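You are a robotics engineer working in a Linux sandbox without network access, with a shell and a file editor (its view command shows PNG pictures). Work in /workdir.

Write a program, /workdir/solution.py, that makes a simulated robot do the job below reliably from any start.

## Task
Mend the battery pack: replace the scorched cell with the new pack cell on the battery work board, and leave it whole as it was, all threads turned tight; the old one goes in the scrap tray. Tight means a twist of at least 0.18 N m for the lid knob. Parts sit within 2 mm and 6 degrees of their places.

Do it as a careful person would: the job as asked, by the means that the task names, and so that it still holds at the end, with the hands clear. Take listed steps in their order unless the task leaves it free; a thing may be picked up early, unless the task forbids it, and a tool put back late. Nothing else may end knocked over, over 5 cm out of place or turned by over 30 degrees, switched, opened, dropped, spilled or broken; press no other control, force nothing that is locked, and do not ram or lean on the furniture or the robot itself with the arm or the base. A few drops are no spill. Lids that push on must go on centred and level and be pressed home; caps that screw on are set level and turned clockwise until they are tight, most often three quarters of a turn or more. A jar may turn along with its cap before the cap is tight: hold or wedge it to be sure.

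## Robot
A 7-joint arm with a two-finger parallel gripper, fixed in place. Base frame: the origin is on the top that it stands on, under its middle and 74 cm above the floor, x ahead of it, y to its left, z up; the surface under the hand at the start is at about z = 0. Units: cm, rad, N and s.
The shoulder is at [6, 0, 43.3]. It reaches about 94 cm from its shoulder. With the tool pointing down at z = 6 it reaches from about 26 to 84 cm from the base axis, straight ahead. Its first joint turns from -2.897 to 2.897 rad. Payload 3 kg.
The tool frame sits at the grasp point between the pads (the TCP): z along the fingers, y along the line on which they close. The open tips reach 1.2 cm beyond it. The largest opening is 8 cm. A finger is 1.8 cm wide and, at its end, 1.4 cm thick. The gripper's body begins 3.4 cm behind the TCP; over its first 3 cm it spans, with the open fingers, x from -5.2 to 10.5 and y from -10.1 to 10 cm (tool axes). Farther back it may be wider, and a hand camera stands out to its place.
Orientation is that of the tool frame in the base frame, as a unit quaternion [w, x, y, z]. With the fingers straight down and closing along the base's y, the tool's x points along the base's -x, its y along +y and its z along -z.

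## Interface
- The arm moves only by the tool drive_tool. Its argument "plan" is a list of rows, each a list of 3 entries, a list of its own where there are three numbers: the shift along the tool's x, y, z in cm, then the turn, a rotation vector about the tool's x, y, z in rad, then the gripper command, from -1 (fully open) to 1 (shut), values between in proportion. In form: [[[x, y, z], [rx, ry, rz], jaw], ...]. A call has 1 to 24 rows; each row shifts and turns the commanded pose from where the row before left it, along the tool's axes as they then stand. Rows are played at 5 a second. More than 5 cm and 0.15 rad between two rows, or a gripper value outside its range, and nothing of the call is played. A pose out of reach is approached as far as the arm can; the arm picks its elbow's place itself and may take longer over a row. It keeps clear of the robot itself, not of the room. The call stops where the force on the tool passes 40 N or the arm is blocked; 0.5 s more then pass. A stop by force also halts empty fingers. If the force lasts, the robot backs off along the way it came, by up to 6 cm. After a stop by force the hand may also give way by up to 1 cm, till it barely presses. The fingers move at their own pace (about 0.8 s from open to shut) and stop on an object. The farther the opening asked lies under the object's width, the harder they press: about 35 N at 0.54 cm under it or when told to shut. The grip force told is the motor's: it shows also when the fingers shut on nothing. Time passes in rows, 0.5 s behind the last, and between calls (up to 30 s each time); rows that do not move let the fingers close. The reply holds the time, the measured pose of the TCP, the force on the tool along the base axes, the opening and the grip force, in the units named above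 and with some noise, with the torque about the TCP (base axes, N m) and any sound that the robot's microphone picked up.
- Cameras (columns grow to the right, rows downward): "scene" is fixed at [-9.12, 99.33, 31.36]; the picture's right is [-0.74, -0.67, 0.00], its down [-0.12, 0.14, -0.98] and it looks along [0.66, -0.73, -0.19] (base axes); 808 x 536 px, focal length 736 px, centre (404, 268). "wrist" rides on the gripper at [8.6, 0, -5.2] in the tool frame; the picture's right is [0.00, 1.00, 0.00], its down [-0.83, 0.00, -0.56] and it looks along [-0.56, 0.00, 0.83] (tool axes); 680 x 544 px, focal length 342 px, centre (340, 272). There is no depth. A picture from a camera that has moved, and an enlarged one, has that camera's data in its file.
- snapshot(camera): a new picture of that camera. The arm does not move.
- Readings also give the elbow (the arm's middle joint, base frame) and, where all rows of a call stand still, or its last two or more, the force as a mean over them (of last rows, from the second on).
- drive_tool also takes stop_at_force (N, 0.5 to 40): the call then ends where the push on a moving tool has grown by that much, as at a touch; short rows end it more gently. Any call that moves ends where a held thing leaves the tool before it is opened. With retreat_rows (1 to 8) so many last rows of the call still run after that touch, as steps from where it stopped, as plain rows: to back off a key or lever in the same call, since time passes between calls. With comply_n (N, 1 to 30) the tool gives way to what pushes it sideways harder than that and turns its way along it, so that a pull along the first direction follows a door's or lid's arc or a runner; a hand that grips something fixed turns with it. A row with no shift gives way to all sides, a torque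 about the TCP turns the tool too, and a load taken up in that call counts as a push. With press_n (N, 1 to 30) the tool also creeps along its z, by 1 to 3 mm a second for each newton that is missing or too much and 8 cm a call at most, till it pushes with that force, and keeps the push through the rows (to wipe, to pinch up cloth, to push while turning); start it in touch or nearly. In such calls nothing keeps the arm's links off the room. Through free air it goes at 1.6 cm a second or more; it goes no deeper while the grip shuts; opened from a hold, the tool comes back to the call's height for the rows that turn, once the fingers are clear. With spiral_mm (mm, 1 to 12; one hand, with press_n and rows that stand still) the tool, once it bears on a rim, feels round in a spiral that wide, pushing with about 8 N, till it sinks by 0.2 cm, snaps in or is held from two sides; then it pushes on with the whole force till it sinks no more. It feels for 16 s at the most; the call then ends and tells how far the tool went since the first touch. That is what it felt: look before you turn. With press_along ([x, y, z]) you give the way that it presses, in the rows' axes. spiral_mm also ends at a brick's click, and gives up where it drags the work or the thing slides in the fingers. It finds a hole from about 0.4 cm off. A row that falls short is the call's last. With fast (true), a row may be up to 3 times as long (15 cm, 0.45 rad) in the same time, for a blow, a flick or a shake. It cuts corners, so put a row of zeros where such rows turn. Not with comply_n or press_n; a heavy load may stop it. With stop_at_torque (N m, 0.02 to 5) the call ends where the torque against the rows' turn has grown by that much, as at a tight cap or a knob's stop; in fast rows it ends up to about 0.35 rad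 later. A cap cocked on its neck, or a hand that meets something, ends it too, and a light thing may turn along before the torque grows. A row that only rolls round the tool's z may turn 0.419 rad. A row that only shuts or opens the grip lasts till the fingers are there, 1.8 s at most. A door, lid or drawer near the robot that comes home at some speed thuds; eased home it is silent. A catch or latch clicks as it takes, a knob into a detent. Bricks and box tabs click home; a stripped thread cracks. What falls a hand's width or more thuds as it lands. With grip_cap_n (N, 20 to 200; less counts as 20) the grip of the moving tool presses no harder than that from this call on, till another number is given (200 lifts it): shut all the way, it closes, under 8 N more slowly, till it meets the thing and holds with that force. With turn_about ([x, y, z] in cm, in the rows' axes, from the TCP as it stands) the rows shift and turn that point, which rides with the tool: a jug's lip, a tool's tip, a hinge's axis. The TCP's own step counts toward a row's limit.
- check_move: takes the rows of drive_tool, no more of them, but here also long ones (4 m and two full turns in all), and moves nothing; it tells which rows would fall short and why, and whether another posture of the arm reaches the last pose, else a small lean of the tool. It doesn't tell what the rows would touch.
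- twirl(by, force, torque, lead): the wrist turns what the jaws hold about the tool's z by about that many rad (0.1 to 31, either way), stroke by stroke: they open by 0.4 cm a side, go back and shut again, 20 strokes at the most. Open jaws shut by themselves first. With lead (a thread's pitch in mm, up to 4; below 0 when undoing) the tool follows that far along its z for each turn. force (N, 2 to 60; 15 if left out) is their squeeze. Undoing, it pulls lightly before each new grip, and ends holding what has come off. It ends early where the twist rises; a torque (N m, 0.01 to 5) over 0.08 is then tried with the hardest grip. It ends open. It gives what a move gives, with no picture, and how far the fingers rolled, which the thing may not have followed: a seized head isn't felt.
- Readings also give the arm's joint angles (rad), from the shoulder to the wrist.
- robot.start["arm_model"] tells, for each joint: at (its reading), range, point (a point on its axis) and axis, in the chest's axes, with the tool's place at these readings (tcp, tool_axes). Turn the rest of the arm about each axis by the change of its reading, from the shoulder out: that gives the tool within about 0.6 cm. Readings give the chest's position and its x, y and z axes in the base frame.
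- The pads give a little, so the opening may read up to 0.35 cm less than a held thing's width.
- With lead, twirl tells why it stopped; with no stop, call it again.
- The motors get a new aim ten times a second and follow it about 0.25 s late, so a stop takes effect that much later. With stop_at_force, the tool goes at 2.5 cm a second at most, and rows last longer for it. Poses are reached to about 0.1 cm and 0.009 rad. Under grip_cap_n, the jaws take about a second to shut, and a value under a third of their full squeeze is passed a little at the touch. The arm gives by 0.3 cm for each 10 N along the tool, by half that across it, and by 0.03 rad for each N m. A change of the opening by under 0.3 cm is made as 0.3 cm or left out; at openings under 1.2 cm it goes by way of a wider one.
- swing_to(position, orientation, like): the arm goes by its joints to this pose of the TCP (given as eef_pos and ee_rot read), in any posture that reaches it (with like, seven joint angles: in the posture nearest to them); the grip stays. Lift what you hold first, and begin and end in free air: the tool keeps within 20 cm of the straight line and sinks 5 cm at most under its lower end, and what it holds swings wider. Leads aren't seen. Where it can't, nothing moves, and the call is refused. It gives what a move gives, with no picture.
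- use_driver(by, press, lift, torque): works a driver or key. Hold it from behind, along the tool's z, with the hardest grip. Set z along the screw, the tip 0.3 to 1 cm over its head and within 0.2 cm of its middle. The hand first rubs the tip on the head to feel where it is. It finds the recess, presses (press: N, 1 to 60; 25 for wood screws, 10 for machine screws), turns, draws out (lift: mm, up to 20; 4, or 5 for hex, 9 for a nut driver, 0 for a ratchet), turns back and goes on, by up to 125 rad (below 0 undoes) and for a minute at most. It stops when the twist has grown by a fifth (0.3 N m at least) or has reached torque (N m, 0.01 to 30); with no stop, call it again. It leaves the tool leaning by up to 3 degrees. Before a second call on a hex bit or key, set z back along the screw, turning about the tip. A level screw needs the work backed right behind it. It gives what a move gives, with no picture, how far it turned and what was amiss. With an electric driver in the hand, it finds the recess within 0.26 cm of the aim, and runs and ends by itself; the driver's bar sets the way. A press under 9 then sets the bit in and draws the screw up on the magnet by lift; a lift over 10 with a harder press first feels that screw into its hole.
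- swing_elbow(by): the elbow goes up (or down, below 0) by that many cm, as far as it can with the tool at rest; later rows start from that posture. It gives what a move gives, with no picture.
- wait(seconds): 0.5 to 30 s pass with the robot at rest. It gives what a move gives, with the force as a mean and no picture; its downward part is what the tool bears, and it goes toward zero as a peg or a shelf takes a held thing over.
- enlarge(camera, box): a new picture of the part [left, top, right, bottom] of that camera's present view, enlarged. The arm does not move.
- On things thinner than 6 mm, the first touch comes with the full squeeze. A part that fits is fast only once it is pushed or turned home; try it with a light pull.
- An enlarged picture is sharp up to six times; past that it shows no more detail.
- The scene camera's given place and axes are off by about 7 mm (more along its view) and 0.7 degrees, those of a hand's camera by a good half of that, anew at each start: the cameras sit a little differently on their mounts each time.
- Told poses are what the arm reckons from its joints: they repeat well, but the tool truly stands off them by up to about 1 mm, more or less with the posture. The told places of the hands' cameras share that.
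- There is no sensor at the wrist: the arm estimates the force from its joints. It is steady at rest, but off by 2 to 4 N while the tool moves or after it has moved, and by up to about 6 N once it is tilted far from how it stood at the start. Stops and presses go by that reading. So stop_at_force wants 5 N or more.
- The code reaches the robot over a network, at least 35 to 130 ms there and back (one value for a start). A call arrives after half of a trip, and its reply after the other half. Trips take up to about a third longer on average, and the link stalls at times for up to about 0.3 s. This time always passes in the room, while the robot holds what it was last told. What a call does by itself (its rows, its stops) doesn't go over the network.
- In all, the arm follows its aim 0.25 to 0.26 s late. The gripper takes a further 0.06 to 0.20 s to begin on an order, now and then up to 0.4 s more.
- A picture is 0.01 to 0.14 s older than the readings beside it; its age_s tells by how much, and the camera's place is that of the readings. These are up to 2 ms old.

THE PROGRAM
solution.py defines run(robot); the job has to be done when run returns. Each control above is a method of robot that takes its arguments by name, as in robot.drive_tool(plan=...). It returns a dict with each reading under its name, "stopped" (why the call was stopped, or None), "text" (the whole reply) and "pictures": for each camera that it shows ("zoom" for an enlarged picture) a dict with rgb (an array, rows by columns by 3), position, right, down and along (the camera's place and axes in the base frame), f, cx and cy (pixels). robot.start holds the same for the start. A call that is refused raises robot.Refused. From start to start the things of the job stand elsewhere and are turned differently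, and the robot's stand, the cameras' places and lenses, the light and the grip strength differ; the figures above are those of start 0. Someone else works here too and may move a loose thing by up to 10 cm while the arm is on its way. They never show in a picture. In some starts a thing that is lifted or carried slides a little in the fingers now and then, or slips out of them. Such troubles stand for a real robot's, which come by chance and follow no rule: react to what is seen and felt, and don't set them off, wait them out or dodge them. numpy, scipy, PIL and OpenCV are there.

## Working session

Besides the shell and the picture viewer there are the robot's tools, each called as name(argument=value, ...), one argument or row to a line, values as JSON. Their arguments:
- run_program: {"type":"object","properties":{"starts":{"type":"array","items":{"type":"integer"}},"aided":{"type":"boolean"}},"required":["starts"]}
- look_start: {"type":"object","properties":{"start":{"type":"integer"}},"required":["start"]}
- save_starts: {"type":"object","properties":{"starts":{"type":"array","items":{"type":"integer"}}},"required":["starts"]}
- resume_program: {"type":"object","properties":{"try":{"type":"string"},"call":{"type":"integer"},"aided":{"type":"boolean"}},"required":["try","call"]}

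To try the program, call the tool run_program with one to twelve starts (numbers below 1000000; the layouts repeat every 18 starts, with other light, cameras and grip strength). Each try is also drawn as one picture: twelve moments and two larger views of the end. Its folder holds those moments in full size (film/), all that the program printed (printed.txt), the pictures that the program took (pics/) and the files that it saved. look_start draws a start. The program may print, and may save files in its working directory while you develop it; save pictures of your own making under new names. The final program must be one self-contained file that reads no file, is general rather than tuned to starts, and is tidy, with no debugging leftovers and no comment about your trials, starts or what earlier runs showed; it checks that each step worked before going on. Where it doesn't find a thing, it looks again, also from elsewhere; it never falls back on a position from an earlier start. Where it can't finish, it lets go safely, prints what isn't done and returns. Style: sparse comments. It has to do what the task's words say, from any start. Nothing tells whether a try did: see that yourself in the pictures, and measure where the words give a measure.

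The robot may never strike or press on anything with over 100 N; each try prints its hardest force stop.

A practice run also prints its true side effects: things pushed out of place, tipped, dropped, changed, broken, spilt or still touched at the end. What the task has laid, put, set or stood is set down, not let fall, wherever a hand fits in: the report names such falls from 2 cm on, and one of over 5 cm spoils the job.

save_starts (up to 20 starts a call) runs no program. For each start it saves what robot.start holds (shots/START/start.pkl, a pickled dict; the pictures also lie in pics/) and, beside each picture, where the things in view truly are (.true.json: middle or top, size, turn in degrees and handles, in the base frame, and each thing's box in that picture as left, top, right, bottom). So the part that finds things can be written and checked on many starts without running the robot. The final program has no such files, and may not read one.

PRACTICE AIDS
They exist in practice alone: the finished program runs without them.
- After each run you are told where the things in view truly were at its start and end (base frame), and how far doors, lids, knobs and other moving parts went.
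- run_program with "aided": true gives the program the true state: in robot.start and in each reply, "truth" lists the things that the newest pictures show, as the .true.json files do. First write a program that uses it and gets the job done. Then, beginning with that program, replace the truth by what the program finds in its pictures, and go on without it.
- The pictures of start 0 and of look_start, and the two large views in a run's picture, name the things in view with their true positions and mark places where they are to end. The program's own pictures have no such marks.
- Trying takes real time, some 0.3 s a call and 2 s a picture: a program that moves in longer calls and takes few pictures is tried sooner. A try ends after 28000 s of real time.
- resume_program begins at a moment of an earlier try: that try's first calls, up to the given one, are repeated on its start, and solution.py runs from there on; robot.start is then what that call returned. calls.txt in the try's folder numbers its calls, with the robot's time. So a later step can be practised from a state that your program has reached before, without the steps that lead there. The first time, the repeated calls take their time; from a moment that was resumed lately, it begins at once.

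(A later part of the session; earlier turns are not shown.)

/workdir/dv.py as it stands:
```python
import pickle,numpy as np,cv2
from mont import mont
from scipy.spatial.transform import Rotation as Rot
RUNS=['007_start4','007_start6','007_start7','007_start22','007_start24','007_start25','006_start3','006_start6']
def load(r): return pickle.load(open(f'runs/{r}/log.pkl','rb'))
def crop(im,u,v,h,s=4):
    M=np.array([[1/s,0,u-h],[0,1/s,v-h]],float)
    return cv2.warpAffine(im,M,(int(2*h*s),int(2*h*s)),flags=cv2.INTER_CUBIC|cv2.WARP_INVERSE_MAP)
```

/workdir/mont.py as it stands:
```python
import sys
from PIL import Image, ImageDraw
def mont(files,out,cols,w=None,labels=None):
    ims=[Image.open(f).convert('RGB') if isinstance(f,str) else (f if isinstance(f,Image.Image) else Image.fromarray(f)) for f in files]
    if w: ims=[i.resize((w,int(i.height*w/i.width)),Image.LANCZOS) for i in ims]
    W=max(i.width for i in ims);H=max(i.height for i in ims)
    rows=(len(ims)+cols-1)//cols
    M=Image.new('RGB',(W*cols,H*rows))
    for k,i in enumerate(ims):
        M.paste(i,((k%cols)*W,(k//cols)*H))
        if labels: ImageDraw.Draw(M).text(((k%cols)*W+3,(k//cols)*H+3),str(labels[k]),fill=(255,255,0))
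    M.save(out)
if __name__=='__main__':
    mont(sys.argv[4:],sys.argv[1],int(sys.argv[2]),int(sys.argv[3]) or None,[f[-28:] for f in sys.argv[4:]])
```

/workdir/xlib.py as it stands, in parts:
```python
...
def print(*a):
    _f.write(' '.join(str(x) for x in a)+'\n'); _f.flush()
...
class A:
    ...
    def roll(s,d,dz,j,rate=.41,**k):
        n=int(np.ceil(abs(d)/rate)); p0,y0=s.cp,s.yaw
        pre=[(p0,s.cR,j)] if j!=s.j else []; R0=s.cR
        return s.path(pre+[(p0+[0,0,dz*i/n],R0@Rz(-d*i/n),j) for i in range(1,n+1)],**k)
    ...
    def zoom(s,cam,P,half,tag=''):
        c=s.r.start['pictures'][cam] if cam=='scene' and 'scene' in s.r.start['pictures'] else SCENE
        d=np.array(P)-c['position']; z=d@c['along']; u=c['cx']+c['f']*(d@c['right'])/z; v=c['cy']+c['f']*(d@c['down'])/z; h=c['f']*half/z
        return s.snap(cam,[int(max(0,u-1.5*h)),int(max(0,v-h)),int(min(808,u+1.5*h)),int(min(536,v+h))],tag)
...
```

View /workdir/v/a.png

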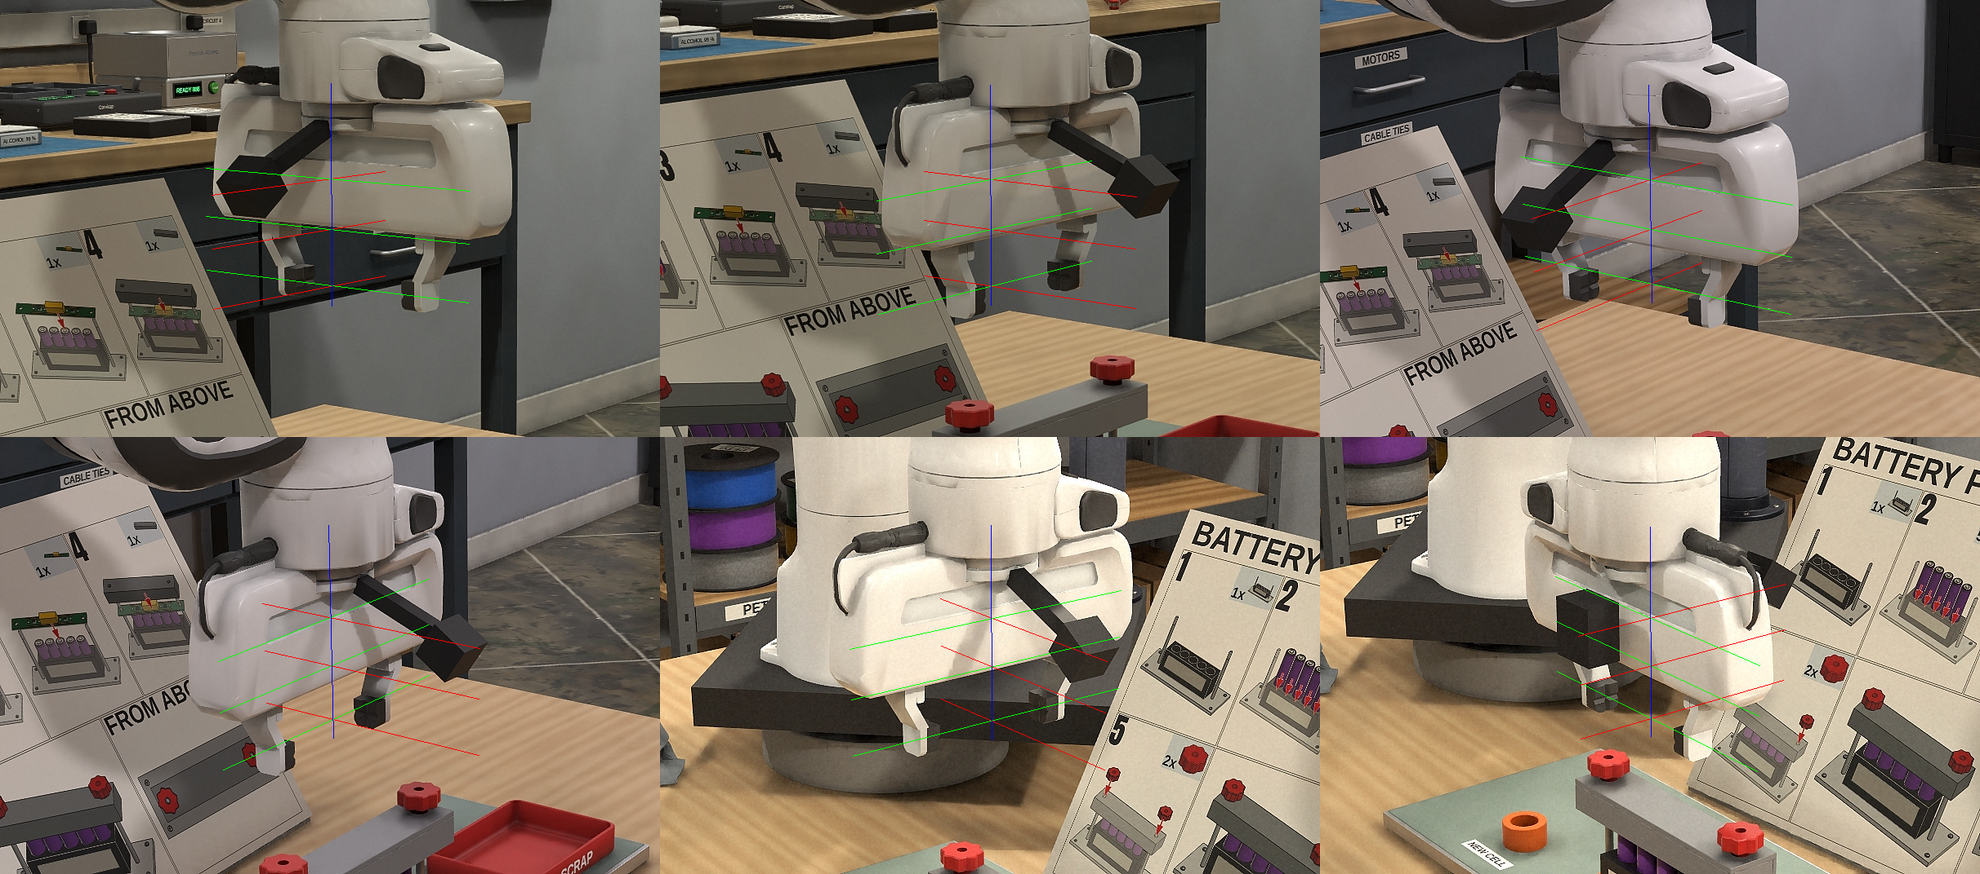

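```bash
mkdir -p /workdir/src; cd /workdir; cat > src/a_geom.py <<'E'
"""Mends the battery pack: opens it, swaps the scorched cell for the new one and closes it tight."""
import cv2
import numpy as np
from scipy import ndimage
from scipy.spatial.transform import Rotation

TURN = 2 * np.pi
inv = np.linalg.inv
norm = np.linalg.norm


# Geometry: poses are 4 x 4 matrices, lengths are in cm.

def frame(p=(0, 0, 0), R=np.eye(3)):
    T = np.eye(4)
    T[:3, :3], T[:3, 3] = R, p
    return T


def twist(v):
    return frame(v[:3], cv2.Rodrigues(np.array(v[3:], float))[0])


def untwist(T):
    return np.r_[T[:3, 3], Rotation.from_matrix(T[:3, :3]).as_rotvec()]


def flat(x=0., y=0., z=0., yaw=0.):
    return twist([x, y, z, 0, 0, yaw])


def pitch(angle):
    return twist([0, 0, 0, 0, angle, 0])


def apply(T, P):
    return np.asarray(P, float) @ T[:3, :3].T + T[:3, 3]


def wrap(angle, period=TURN):
    return (angle + period / 2) % period - period / 2


def heading(T):
    return np.arctan2(-T[0, 1], T[1, 1])


def tilt(T):
    return np.arccos(np.clip(T[2, 2], -1, 1))


def unit(v):
    return v / np.maximum(norm(v, axis=-1, keepdims=True), 1e-9)


def ramp(x, low, high):
    return np.clip((x - low) / (high - low), 0, 1)


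def lift(xy, z):
    return np.c_[xy, np.broadcast_to(z, len(xy))]


def circle(radius, count=24, centre=(0, 0)):
    a = np.arange(count) * TURN / count
    return np.c_[radius * np.cos(a), radius * np.sin(a)] + centre


def rectangle(length, width, centre=(0, 0)):
    return np.array([[-1, -1], [1, -1], [1, 1], [-1, 1]]) * [length / 2, width / 2] + centre


# Colours, with the white balance set so that the lid is neutral.

def chroma(rgb):
    log = np.log(np.maximum(rgb, 0) + 6)
    return log[..., 0] - log[..., 1], log[..., 2] - log[..., 1]


def near(u, v, centre, radius):
    return ramp(np.hypot(u - centre[0], v - centre[1]), 1.25 * radius, .75 * radius)


BOARD_RGB = np.array([117., 131., 120.])
COLOURS = {
    'red': lambda u, v: ramp(u, .42, .7) * ramp(v, -.5, -.3) * ramp(v, .45, .3),
    'orange': lambda u, v: ramp(u, .5, .65) * ramp(v, -.5, -.75),
    'yellow': lambda u, v: ramp(u, .6, .5) * ramp(u, -.2, 0) * ramp(v, -.7, -1.),
    'purple': lambda u, v: ramp(u, .1, .3) * ramp(v, .25, .5),
    'green': lambda u, v: ramp(u, -.3, -.6) * ramp(v, .1, -.1),
    'brown': lambda u, v: ramp(u, .28, .4) * ramp(u, .85, .7) * ramp(v, -.05, -.15) * ramp(v, -.75, -.6),
    'grey': lambda u, v: near(u, v, (.02, 0), .085),
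    'board': lambda u, v: near(u, v, (-.11, -.085), .075),
    'wood': lambda u, v: near(u, v, (.21, -.33), .16),
    'cool': lambda u, v: ramp(u - v, .33, .2) * near(u, v, (-.1, -.1), .3),
}


def share(rgb, colour):
    return COLOURS[colour](*chroma(rgb))


# Shapes

class Prism:
    """A counter-clockwise outline drawn out from z0 to z1."""

    def __init__(self, outline, z0, z1, colour=None, step=.3):
        self.outline, self.z0, self.z1, self.colour = outline, z0, z1, colour
        self.low, self.high = np.r_[outline.min(0), z0], np.r_[outline.max(0), z1]
        run = np.roll(outline, -1, 0) - outline
        self.along = unit(run)
        self.out = self.along[:, ::-1] * [1, -1]
        counts = np.ceil(norm(run, axis=1) / step).astype(int)
        self.side = np.repeat(np.arange(len(run)), counts)
        part = np.concatenate([(np.arange(n) + .5) / n for n in counts])
        self.rim = outline[self.side] + part[:, None] * run[self.side]
        count = int(np.ceil((z1 - z0) / step))
        self.levels = z0 + (np.arange(count) + .5) / count * (z1 - z0)

    def contour(self, eye):
        """Rows of point, tangent and outward direction along the silhouette."""
        facing = ((eye[:2] - self.outline) * self.out).sum(1) > 0
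        rows = []
        for z, up in ((self.z1, 1), (self.z0, -1)):
            on = facing[self.side] != (up * (eye[2] - z) > 0)
            side = self.side[on]
            rows.append(np.c_[lift(self.rim[on], z), lift(self.along[side], 0), lift(self.out[side], up)])
        for i in np.flatnonzero(facing != np.roll(facing, 1)):
            out = self.out[i] + self.out[i - 1]
            rows.append([[*self.outline[i], z, 0, 0, 1, *out, 0] for z in self.levels])
        return np.vstack(rows)

    def hides(self, eye, P, margin=.12):
        ray = P - eye
        ray = ray - .3 * unit(ray) + 1e-9
        grow = np.array([margin, margin, 0])
        a, b = (self.low - grow - eye) / ray, (self.high + grow - eye) / ray
        enter, leave = np.minimum(a, b).max(1), np.maximum(a, b).min(1)
        return (enter < leave) & (enter < 1) & (leave > 0)


class Ring:
    """The edge of a round patch or hole in a top face, darker or lighter than what is round it."""

    def __init__(self, x, z, radius, colour):
        out = circle(1.)
        self.z, self.colour = z, colour
        self.rows = np.c_[lift(radius * out + [x, 0], z), lift(out[:, ::-1] * [-1, 1], 0), lift(out, 0)]

    def contour(self, eye):
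        return self.rows if eye[2] > self.z + .2 * norm(eye - self.rows[0, :3]) else self.rows[:0]


class Shape:
    def __init__(self, prisms, rings=(), screws=()):
        self.prisms, self.rings, self.screws = prisms, rings, np.reshape(screws, (-1, 3))
        self.corners = np.vstack([lift(p.outline, z) for p in prisms for z in (p.z0, p.z1)])


def star(tip, valley, lobes=8, count=32):
    a = np.arange(count) * TURN / count
    return circle(1., count) * (tip - (tip - valley) * np.abs(np.sin(a * lobes / 2)))[:, None]


# Each shape has its origin under its middle. The case's is on the table, with x towards the tray's end.
BOARD_TOP, STUD_X, STUD_TOP, SLOT_RIM, THREAD = 1.4, 6.8, 11.3, 6.1, .1
SLOTS = 2.15 * np.arange(-2, 3)
CELL_SEAT, CONTACT_SEAT, LID_SEAT, KNOB_SEAT = 2.2, 8.7, 8.5, 10.7
CELL_LENGTH, CELL_RADIUS, KNOB_HEIGHT, LID_HEIGHT = 6.5, .9, 1.5, 2.2

KNOB = Shape([Prism(star(1.4, 1.2), .5, KNOB_HEIGHT, 'red'), Prism(circle(.7, 16), 0, .5)],
             [Ring(0, KNOB_HEIGHT, .31, 'dark')])
LID = Shape([Prism(rectangle(16.2, 3.6), 0, LID_HEIGHT, 'grey')],
            [Ring(x, LID_HEIGHT, .37, 'any') for x in (-STUD_X, STUD_X)])
CONTACT = Shape([Prism(rectangle(15.2, 2.6), .1, .3, 'green'), Prism(rectangle(3.4, 1.5), .3, 1.5, 'yellow')],
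                [Ring(x, .3, .37, 'any') for x in (-STUD_X, STUD_X)])
CELL = Shape([Prism(circle(CELL_RADIUS, 32), 0, CELL_LENGTH, 'purple')], [Ring(0, CELL_LENGTH, .68, 'light')])
OLD_CELL = Shape([Prism(circle(CELL_RADIUS, 32), 0, CELL_LENGTH, 'brown')], [Ring(0, CELL_LENGTH, .37, 'light')])
CASE = Shape([Prism(rectangle(18, 6.4), BOARD_TOP, 1.8, 'grey'), Prism(rectangle(11.2, 2.6), 1.8, SLOT_RIM, 'dark'),
              *(Prism(circle(.3, 8, (x, 0)), 1.8, STUD_TOP) for x in (-STUD_X, STUD_X))],
             screws=[[x, y, 1.8] for x in (-8.3, 8.3) for y in (-2.5, 2.5)])
TRAY = Shape([Prism(rectangle(12, 9), 0, 2.2, 'red')])
BENCH = Shape([Prism(rectangle(58, 20, (0, 5)), 0, BOARD_TOP), Prism(circle(1.7, 12, (-17, 0)), BOARD_TOP, 3.2),
               *(Prism(rectangle(10, .6, (0, y)), BOARD_TOP, 2.2) for y in (-3.7, 3.7)),
               *(Prism(rectangle(.6, 5, (x, 0)), BOARD_TOP, 2.2) for x in (-9.5, 9.5))])


class Body:
    def __init__(self, shape, T=None, name=''):
        self.shape, self.T, self.name = shape, T, name
E
cat > src/b_see.py <<'E'


# Seeing

MOUNT = frame([8.64, 0, -5.14], Rotation.from_rotvec([0, -.5972, 0]).as_matrix() @ [[0, -1, 0], [1, 0, 0], [0, 0, 1]])


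def finger_boxes(opening):
    """Corners of the pads and shanks in the tool frame."""
    boxes = []
    for side in (-1, 1):
        for rings in (((1.25, -.05, 1.5, .95), (-1., -.05, 1.6, .95)), ((-.8, .3, 1.7, 1.), (-3.6, 1.2, 2.9, 1.15)),
                      ((-3.2, .6, 2.9, 1.2), (-4.5, 0, 2.9, 1.2))):
            boxes.append(np.array([[x, side * (opening / 2 + y), z]
                                   for z, inner, outer, half in rings for y in (inner, outer) for x in (-half, half)]))
    return boxes


class Camera:
    def __init__(self):
        self.fix, self.gain = np.eye(4), np.ones(3, np.float32)


class View:
    def __init__(self, picture, camera, opening=None):
        axes = np.c_[picture['right'], picture['down'], picture['along']]
        self.told = frame(picture['position'], Rotation.from_matrix(axes).as_matrix())
        self.tool = self.told @ inv(MOUNT)
        self.raw, self.camera, self.opening = np.asarray(picture['rgb']), camera, opening
        self.f, self.centre = picture['f'], np.array([picture['cx'], picture['cy']]) - .5

    @property
    def T(self):
        return self.told @ self.camera.fix

    @property
    def rgb(self):
        return self.raw * self.camera.gain

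    def pixels(self, P):
        depth = np.maximum(P[..., 2:], 1e-3)
        return np.clip(self.f * P[..., :2] / depth + self.centre, -2e4, 2e4)

    def project(self, P):
        return self.pixels(apply(inv(self.T), P))

    def on_level(self, uv, z):
        T = self.T
        ray = lift((np.reshape(uv, (-1, 2)) - self.centre) / self.f, 1) @ T[:3, :3].T
        return T[:3, 3] + ray * (z - T[2, 3]) / np.minimum(ray[:, 2:], -1e-6)

    def clear(self):
        """1 where no finger is in the way."""
        mask = np.ones(self.raw.shape[:2], np.uint8)
        if self.opening is not None:
            for box in finger_boxes(self.opening):
                cv2.fillConvexPoly(mask, cv2.convexHull(self.project(apply(self.tool, box)).astype(np.int32)), 0)
        return cv2.erode(mask, np.ones((5, 5)), borderValue=0).astype(np.float32)

    def plan(self, image, T, xs, ys):
        """The image as it lies in the xy plane of T, with rows along ys."""
        x, y = np.meshgrid(xs, ys)
        return sample(image, self.project(apply(T, np.stack([x, y, 0 * x], -1))))

    def silhouette(self, body):
        mask = np.zeros(self.raw.shape[:2], np.uint8)
        for prism in body.shape.prisms:
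            top, foot = (self.project(apply(body.T, lift(prism.outline, z))) for z in (prism.z1, prism.z0))
            sides = np.stack([top, foot, np.roll(foot, 1, 0), np.roll(top, 1, 0)], 1)
            for face in (top, foot, *sides):
                cv2.fillPoly(mask, [np.round(16 * face).astype(np.int32)], 1, shift=4)
        return mask


def sample(image, uv):
    uv = np.asarray(uv, np.float32)
    grid = uv.reshape(len(uv), -1, 2)
    return cv2.remap(image, grid, None, cv2.INTER_LINEAR).reshape(uv.shape[:-1] + image.shape[2:])


def in_sight(view, clear, P, bodies, own=None):
    seen = sample(clear, view.project(P)) > .99
    for body in bodies:
        back = inv(body.T)
        eye, local = apply(back, view.T[:3, 3]), apply(back, P)
        for prism in body.shape.prisms:
            if prism is not own:
                seen &= ~prism.hides(eye, local)
    return seen


def trace(rgb, uv, normal, colour, reach):
    """Looks along each normal for the edge of that colour; gives its offset and how clear it is."""
    steps = np.arange(-np.ceil(reach) - 3, np.ceil(reach) + 3.1, .5)
    line = uv[:, None] + steps[:, None] * normal[:, None]
    profile = sum(sample(rgb, line + k * normal[:, None, ::-1] * [-1, 1]) for k in (-1, 0, 1)) / 3
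    inside, outside = (profile[:, :-8] + profile[:, 1:-7]) / 2, (profile[:, 8:] + profile[:, 7:-1]) / 2
    slope = norm(profile[:, 5:-3] - profile[:, 3:-5], axis=2)
    steps = steps[4:-4]
    if colour in COLOURS:
        gate = np.clip(share(inside, colour) - share(outside, colour), 0, 1)
    else:
        ratio = np.log((inside.sum(2) + 20) / (outside.sum(2) + 20))
        gate = ramp({'dark': -ratio, 'light': ratio, 'any': np.abs(ratio)}[colour], .04, .2)
    score = np.sqrt(slope) * gate * np.exp(-.5 * (steps / (.7 * reach + .5)) ** 2)
    best = score.argmax(1)
    rows = np.arange(len(uv))
    peak = np.maximum(slope - .4 * slope[rows, best, None], 0) * (np.abs(steps - steps[best, None]) <= 1.5) + 1e-9
    return (peak * steps).sum(1) / peak.sum(1), gate[rows, best] * ramp(slope[rows, best], 3, 12)


def find_screw(view, grey, T, point, reach):
    steps = np.arange(-1.2, 1.21, .03)
    patch = np.log(view.plan(grey, T @ flat(*point), steps, steps) + 10)
    blob = cv2.GaussianBlur(patch, (0, 0), 7) - cv2.GaussianBlur(patch, (0, 0), 3.5)
    x, y = np.meshgrid(steps, steps)
    i, j = np.unravel_index(np.argmax(blob * (np.hypot(x, y) < reach)), blob.shape)
    peak = np.maximum(blob - .6 * blob[i, j], 0) * (np.hypot(x - x[i, j], y - y[i, j]) < .2) + 1e-12
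    spot = point + [(peak * x).sum() / peak.sum(), (peak * y).sum() / peak.sum(), 0]
    return view.project(apply(T, spot)), ramp(blob[i, j], .03, .08)


def observe(view, body, others, reach):
    """Rows of model point, pixel found, normal and weight, and the number of points in sight."""
    rgb, clear, T = view.rgb, view.clear(), body.T
    eye = apply(inv(T), view.T[:3, 3])
    rows, expected = [np.zeros((0, 8))], 0
    for part in (*body.shape.prisms, *body.shape.rings):
        edge = part.contour(eye) if part.colour else ()
        if len(edge):
            edge = edge[in_sight(view, clear, apply(T, edge[:, :3]), others, part)
                        & in_sight(view, clear, apply(T, edge[:, :3]), [body] * isinstance(part, Prism), part)]
        if not len(edge):
            continue
        uv, ahead, out = (view.project(apply(T, edge[:, :3] + d)) for d in (0, .02 * edge[:, 3:6], .02 * edge[:, 6:]))
        normal = unit(ahead - uv)[:, ::-1] * [-1, 1]
        normal *= np.sign(((out - uv) * normal).sum(1))[:, None]
        scale = view.f / np.median(norm(edge[:, :3] - eye, axis=1))
        span = min(reach, .2) if isinstance(part, Ring) else reach
        offset, weight = trace(rgb, uv, normal, part.colour, max(1.5, span * scale))
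        rows.append(np.c_[edge[:, :3], uv + offset[:, None] * normal, normal, weight])
        expected += len(edge)
    for point in body.shape.screws:
        if in_sight(view, clear, apply(T, point + lift(circle(.5, 6), .05)), [body, *others]).all():
            uv, weight = find_screw(view, rgb.mean(2), T, point, min(reach + .1, .45))
            rows.append(np.array([[*point, *uv, *normal, weight] for normal in np.eye(2)] * 12))
            expected += 24
    return np.vstack(rows), expected


def fit(views, loose, others=(), reaches=(.5, .25, .12, .06), camera_slack=None):
    """Shifts bodies till their edges match the views; gives the share of each one's edges that do.

    loose holds a body, how far each of its six coordinates may be off, and optionally the frame that these refer to.
    """
    bodies = [entry[0] for entry in loose]
    pivots = [entry[2] if len(entry) > 2 else entry[0].T for entry in loose]
    tails = [inv(pivot) @ body.T for pivot, body in zip(pivots, bodies)]
    camera, first_fix = views[0].camera, views[0].camera.fix
    slack = np.array([entry[1] for entry in loose] + [camera_slack or [0] * 6], float)
    x = np.zeros(np.count_nonzero(slack))

    def place(x):
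        v = slack.copy()
        v[slack > 0] *= x
        for body, pivot, tail, step in zip(bodies, pivots, tails, v):
            body.T = pivot @ twist(step) @ tail
        camera.fix = first_fix @ twist(v[-1])

    def misses(x):
        place(x)
        return np.concatenate([((view.project(apply(body.T, rows[:, :3])) - rows[:, 3:5]) * rows[:, 5:7]).sum(1)
                               for view, body, rows, _ in seen])

    for reach in reaches:
        seen = [(view, body, *observe(view, body, [b for b in (*bodies, *others) if b is not body], reach))
                for view in views for body in bodies]
        weight = np.concatenate([rows[:, 7] for _, _, rows, _ in seen])
        for spread in (max(1., 12 * reach), max(.7, 6 * reach), .7):
            miss = misses(x)
            J = np.stack([(misses(x + 1e-3 * step) - miss) / 1e-3 for step in np.eye(len(x))], 1)
            w = weight / (1 + (miss / spread) ** 2)
            x = x - np.linalg.solve(J.T @ (w[:, None] * J) + np.eye(len(x)), J.T @ (w * miss) + x)
    good = (np.abs(misses(x)) < 1.2) * (weight > .3)
    owner = np.concatenate([np.full(len(rows), bodies.index(body)) for _, body, rows, _ in seen])
    return [good[owner == i].sum() / max(20, sum(n for _, b, _, n in seen if b is body)) for i, body in enumerate(bodies)]


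def match_bench(view, around=None, step=.5):
    """The likeliest pose of the work board in one view, and its score."""
    rgb, clear = view.rgb, view.clear()
    reach = 130 if around is None else 40
    origin = np.zeros(2) if around is None else around[:2, 3]
    grid = np.arange(-reach, reach + .01, step)
    layers = {}
    for colour, z, bias in (('cool', BOARD_TOP, .5), ('orange', 2.4, 0), ('red', KNOB_SEAT + 1.1, 0)):
        image = cv2.GaussianBlur((share(rgb, colour) - bias) * clear, (0, 0), 1)
        layers[colour] = cv2.GaussianBlur(view.plan(image, flat(*origin, z), grid, grid), (0, 0), .4 / step)
    x, y = np.meshgrid(*[np.arange(-36, 36.01, step)] * 2)
    best = (-np.inf, None)
    yaws = np.arange(0, TURN, .05) if around is None else heading(around) + np.arange(-.1, .11, .01)
    for yaw in yaws:
        a, b = x * np.cos(yaw) + y * np.sin(yaw), y * np.cos(yaw) - x * np.sin(yaw)
        board = (np.abs(a) < 29) & (np.abs(b - 5) < 10)
        border = (np.abs(a) < 33) & (b > -9) & (b < 14) & ~board
        knobs = np.hypot(np.abs(a) - STUD_X, b)
        masks = {'cool': [(board, 1.5), (border, -1.5)],
                 'orange': [(np.hypot(a + 17, b) < 1.6, .7), ((np.abs(a) < 5) & (np.abs(np.abs(b) - 3.7) < .5), .7)],
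                 'red': [(knobs < 1.2, 1.), ((np.abs(a) < 4) & (np.abs(b) < 1.2), -1.)]}
        score = sum(cv2.filter2D(layers[colour], -1, sum(w * m / m.sum() for m, w in parts).astype(np.float32),
                                 borderType=cv2.BORDER_CONSTANT) for colour, parts in masks.items())
        i, j = np.unravel_index(score.argmax(), score.shape)
        if score[i, j] > best[0]:
            best = (score[i, j], flat(origin[0] + grid[j], origin[1] + grid[i], 0, yaw))
    return best


def balance(view, bench):
    """Sets the camera's gains by the work board's colour."""
    xs, ys = np.arange(-27, 27.1), np.arange(5, 14.1)
    T = bench @ flat(z=BOARD_TOP)
    patch = view.plan(view.raw.astype(np.float32), T, xs, ys)
    patch = patch[(view.plan(view.clear(), T, xs, ys) > .99) & (share(patch, 'cool') > .3)]
    if len(patch) > 30:
        view.camera.gain = (BOARD_RGB / np.median(patch, 0)).astype(np.float32)
E
cat >> dv.py <<'E'
import json,time
np.set_printoptions(suppress=True,linewidth=200,precision=3)
def lib(*names):
    g={}
    for n in names: exec(compile(open(f'src/{n}.py').read(),f'src/{n}.py','exec'),g)
    return g
def truth(i,cam='scene'):
    t=json.load(open(f'shots/{i}/pics/000_{cam}.true.json'))
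    return t if isinstance(t,list) else [v for v in t.values() if isinstance(v,list) and v and isinstance(v[0],dict)][0]
def th(tr,name): return [t for t in tr if t['name']==name]
def overlay(g,view,bodies,others=(),reach=.08,s=2):
    im=cv2.resize(np.clip(view.rgb,0,255).astype(np.uint8),None,fx=s,fy=s,interpolation=cv2.INTER_CUBIC)
    for b in bodies:
        rows,n=g['observe'](view,b,[o for o in (*bodies,*others) if o is not b],reach)
        uv=view.project(g['apply'](b.T,rows[:,:3])); m=((uv-rows[:,3:5])*rows[:,5:7]).sum(1)
        for p,r,mm in zip(uv,rows,m):
            cv2.circle(im,tuple((((p+.5)*s-.5)*16).astype(int)),14,(0,255,0) if r[7]>.3 and abs(mm)<1.2 else (255,255,0) if r[7]>.3 else (0,128,255),-1,cv2.LINE_AA,4)
    c=cv2.resize(view.clear(),None,fx=s,fy=s); im[(c>.2)&(c<.8)]=(255,0,255)
    return im
E
python3 - <<'E'
from dv import *
g=lib('a_geom','b_see'); globals().update(g)
for i in range(18):
    s=pickle.load(open(f'shots/{i}/start.pkl','rb')); c=th(truth(i),'cell case')[0]
    t=time.time(); v=View(s['pictures']['scene'],Camera()); sc,T=match_bench(v,step=1.); balance(v,T); sc2,T2=match_bench(v,T)
    print(i,round(sc,2),T[:2,3]-c['centre'][:2],round(np.degrees(wrap(heading(T)-np.radians(c['yaw']))),1),round(sc2,2),T2[:2,3]-c['centre'][:2],round(np.degrees(wrap(heading(T2)-np.radians(c['yaw']))),1),v.camera.gain,round(time.time()-t,1))
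E
```

```text
0 2.56 [-4.   4.2] 0.5 2.47 [-4.   4.2] -0.7 [0.824 0.887 0.907] 1.3Traceback (most recent call last):
  File "<stdin>", line 4, in <module>
IndexError: list index out of range
```

```bash
cd /workdir; python3 - <<'E'
from dv import *
g=lib('a_geom','b_see'); globals().update(g)
print([t['name'] for t in truth(1)], MOUNT)
for i in range(18):
    s=pickle.load(open(f'shots/{i}/start.pkl','rb')); c=th(truth(i),'pack lid')[0]
    t=time.time(); v=View(s['pictures']['scene'],Camera()); sc,T=match_bench(v,step=1.); balance(v,T); sc2,T2=match_bench(v,T)
    print(i,round(sc,2),T[:2,3]-c['centre'][:2],round(np.degrees(wrap(heading(T)-np.radians(c['yaw']))),1),round(sc2,2),T2[:2,3]-c['centre'][:2],round(np.degrees(wrap(heading(T2)-np.radians(c['yaw']))),1),v.camera.gain,round(time.time()-t,1))
E
```

```text
['pack cell', 'pack cell', 'pack cell', 'pack cell', 'pack cell', 'pack lid', 'lid knob', 'lid knob', 'scorched cell', 'scrap', 'battery pack leaflet', 'battery work board'] [[ 0.    -0.827 -0.562  8.64 ]
 [ 1.     0.     0.     0.   ]
 [ 0.    -0.562  0.827 -5.14 ]
 [ 0.     0.     0.     1.   ]]
0 2.56 [-4.   4.2] 0.5 2.47 [-4.   4.2] -0.7 [0.824 0.887 0.907] 1.2
1 2.55 [4.8 1.6] -2.0 2.45 [4.3 1.1] -0.9 [0.691 0.717 0.709] 1.1
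2 2.54 [ 2.3 -0.9] -2.0 2.61 [ 2.3 -0.4] -0.3 [0.817 0.866 0.842] 1.2
3 2.32 [0.  1.8] 0.0 2.3 [-0.5  1.8] -2.3 [1.092 1.185 1.218] 1.2
4 2.22 [ 1.8 -0.4] 0.8 2.27 [ 1.3 -0.9] 0.3 [1.034 1.065 1.12 ] 1.2
5 2.02 [-0.2  0.6] -2.0 2.13 [-0.7  0.1] -2.0 [0.919 0.944 0.935] 1.3
6 2.56 [0.4 0.1] -2.0 2.57 [0.9 0.1] -0.9 [0.731 0.804 0.78 ] 1.3
7 2.47 [-0.6 -2. ] 0.8 2.43 [-0.6 -2. ] 0.3 [0.868 0.914 0.879] 1.1
8 1.98 [-2.3 -0.4] 0.8 1.97 [-2.3 -0.4] -0.3 [0.98  1.    1.002] 1.2
9 2.27 [1.3 1. ] -2.0 2.35 [0.8 1. ] -0.9 [0.978 0.97  0.94 ] 1.2
10 2.25 [ 0.8 -0.4] -2.0 2.24 [0.8 0.1] 0.3 [0.967 0.995 1.037] 1.1
11 2.13 [-1.2 -2.4] -2.0 2.16 [-0.7 -2.4] -2.0 [0.883 0.889 0.85 ] 1.2
12 2.37 [-1.2 -0.4] -2.0 2.29 [-1.2 -0.4] -0.9 [0.855 0.856 0.869] 1.1
13 2.37 [ 0.3 -1. ] -2.0 2.4 [ 1.3 -0.5] -0.3 [0.846 0.917 0.909] 1.1
14 2.06 [-0.1 -0.4] -2.0 2.23 [-0.6 -0.9] -0.9 [0.975 0.985 0.909] 1.2
15 2.55 [-3.  -0.2] -1.9 2.43 [-2.5 -0.2] -0.2 [1.14  1.191 1.239] 1.2
16 2.54 [3.3 1.2] -2.0 2.57 [3.3 1.7] -0.9 [0.948 1.098 1.034] 1.2
17 2.25 [-0.2 -0.4] -4.9 2.3 [-0.2 -0.4] -3.2 [0.873 0.904 0.903] 1.2
```

```bash
cd /workdir; cat > t1.py <<'E'
from dv import *
g=lib('a_geom','b_see'); globals().update(g)
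def calibrate(L,verbose=True):
    cam=Camera(); tr=L[0]['truth']; c=th(tr,'pack lid')[0]
    T0=flat(c['centre'][0]+3,c['centre'][1]-2,0,np.radians(c['yaw']+2))
    vs=[View(e['pic'],cam,e['w']) for e in L if e['tag'] in('top','cal')]
    sc,T=match_bench(vs[0],T0); balance(vs[0],T); sc,T=match_bench(vs[0],T,.3)
    if verbose: print(round(sc,2),T[:2,3]-c['centre'][:2],round(np.degrees(wrap(heading(T)-np.radians(c['yaw']))),1),cam.gain)
    case=Body(CASE,T); lid=Body(LID,T@flat(z=LID_SEAT)); ks=[Body(KNOB,T@flat(x,0,KNOB_SEAT)) for x in(-STUD_X,STUD_X)]; bench=Body(BENCH,T)
    return cam,vs,case,lid,ks,bench
if __name__=='__main__':
  for r in RUNS:
    L=load(r); cam,vs,case,lid,ks,bench=calibrate(L); t=time.time()
    q=fit(vs,[(k,[1,1,0,0,0,.3]) for k in ks],[lid],reaches=(1.,.7,.5,.3,.2,.1),camera_slack=[.3,.3,.3,.007,.007,.007])
    a,b=ks[0].T[:3,3],ks[1].T[:3,3]; T=flat(*(a+b)[:2]/2,0,np.arctan2(*(b-a)[1::-1])); case.T=T; bench.T=T; lid.T=T@flat(z=LID_SEAT)
    q=fit(vs,[(k,[1,1,.005,0,0,.3]) for k in ks]+[(lid,[1,1,.005,0,0,.1]),(case,[1,1,.005,0,0,.1])],[bench],reaches=(.4,.25,.12,.06),camera_slack=[.3,.3,.3,.007,.007,.007])
    print(r,np.array(q),untwist(cam.fix)*[1,1,1,1e3,1e3,1e3],case.T[:3,3],th(L[0]['truth'],'pack lid')[0]['centre'],[untwist(inv(case.T)@k.T)[[0,1,2,5]] for k in ks+[lid]],round(time.time()-t,1))
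    if r==RUNS[0]: mont([overlay(g,vs[i],ks+[lid,case],[bench],.3,1.5) for i in (1,2,3,4)],'v/a.png',2)
E
python3 t1.py
```

```text
1.7 [-0.1 -0.6] -0.3 [1.125 1.156 1.253]
007_start4 [0.982 0.888 0.472 0.717] [  0.346   0.113  -0.313  -9.74    3.668 -12.945] [64.23   9.288  0.001] [64.2, 9.4, 9.6] [array([-6.835,  0.017, 10.703, -0.001]), array([ 6.856,  0.012, 10.698,  0.004]), array([-0.019,  0.024,  8.495,  0.001])] 0.9
1.6 [-0.1 -0.1] -0.3 [0.75  0.793 0.783]
007_start6 [0.994 0.862 0.377 0.668] [ -0.287   0.187  -0.384  -2.547  10.805 -17.688] [53.596 19.903  0.   ] [53.6, 19.9, 9.6] [array([-6.84 ,  0.004, 10.703, -0.005]), array([ 6.853,  0.021, 10.699,  0.002]), array([-0.014,  0.003,  8.497,  0.   ])] 0.9
1.65 [-0.1 -0.4] -0.3 [0.912 0.949 0.98 ]
007_start7 [0.994 0.898 0.467 0.717] [-0.171  0.134  0.36  -3.447  0.449  3.132] [53.719 19.926  0.001] [53.6, 20.0, 9.6] [array([-6.843, -0.   , 10.703, -0.002]), array([ 6.818,  0.011, 10.7  ,  0.   ]), array([-0.021,  0.005,  8.493,  0.   ])] 0.9
1.68 [ 0.2 -0.1] -0.3 [1.    1.111 1.158]
007_start22 [0.991 0.873 0.463 0.677] [ 0.16   0.205 -0.055  3.77  -0.731  2.708] [64.183  9.37   0.   ] [64.2, 9.3, 9.6] [array([-6.827,  0.02 , 10.702, -0.001]), array([ 6.844,  0.005, 10.699, -0.003]), array([-0.004,  0.017,  8.498, -0.   ])] 0.9
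1.66 [0.4 0.2] -0.3 [1.129 1.095 1.026]
007_start24 [0.988 0.872 0.405 0.68 ] [ 0.315 -0.068 -0.478  5.186 -5.245  4.678] [53.595 20.003  0.001] [53.6, 20.0, 9.6] [array([-6.818, -0.017, 10.705,  0.005]), array([ 6.867,  0.001, 10.696,  0.005]), array([ 0.01 , -0.006,  8.496,  0.003])] 0.9
1.63 [ 0.4 -0.6] -0.3 [0.816 0.885 0.924]
007_start25 [0.958 0.857 0.395 0.672] [ 0.369 -0.055 -0.161 -0.441 11.981 -8.562] [53.538 19.919  0.001] [53.6, 20.0, 9.6] [array([-6.851,  0.006, 10.703,  0.001]), array([ 6.847,  0.019, 10.696,  0.005]), array([0.002, 0.016, 8.497, 0.002])] 0.9
1.62 [-0.3 -0.6] -0.9 [1.052 1.06  1.032]
006_start3 [0.967 0.923 0.434 0.696] [ 0.051  0.165 -0.678 -6.457 13.135 -2.338] [ 61.862 -23.879   0.   ] [62.0, -23.8, 9.6] [array([-6.829,  0.022, 10.706, -0.001]), array([ 6.87 ,  0.04 , 10.696,  0.007]), array([0.03 , 0.027, 8.498, 0.001])] 1.0
1.6 [-0.1 -0.1] -0.3 [0.75  0.792 0.782]
006_start6 [0.982 0.866 0.375 0.685] [-0.139  0.184 -0.398 -2.359 -1.059 -0.434] [53.599 19.875  0.001] [53.6, 19.9, 9.6] [array([-6.833,  0.014, 10.702, -0.003]), array([ 6.852,  0.029, 10.698,  0.   ]), array([0.003, 0.014, 8.495, 0.001])] 0.9
```

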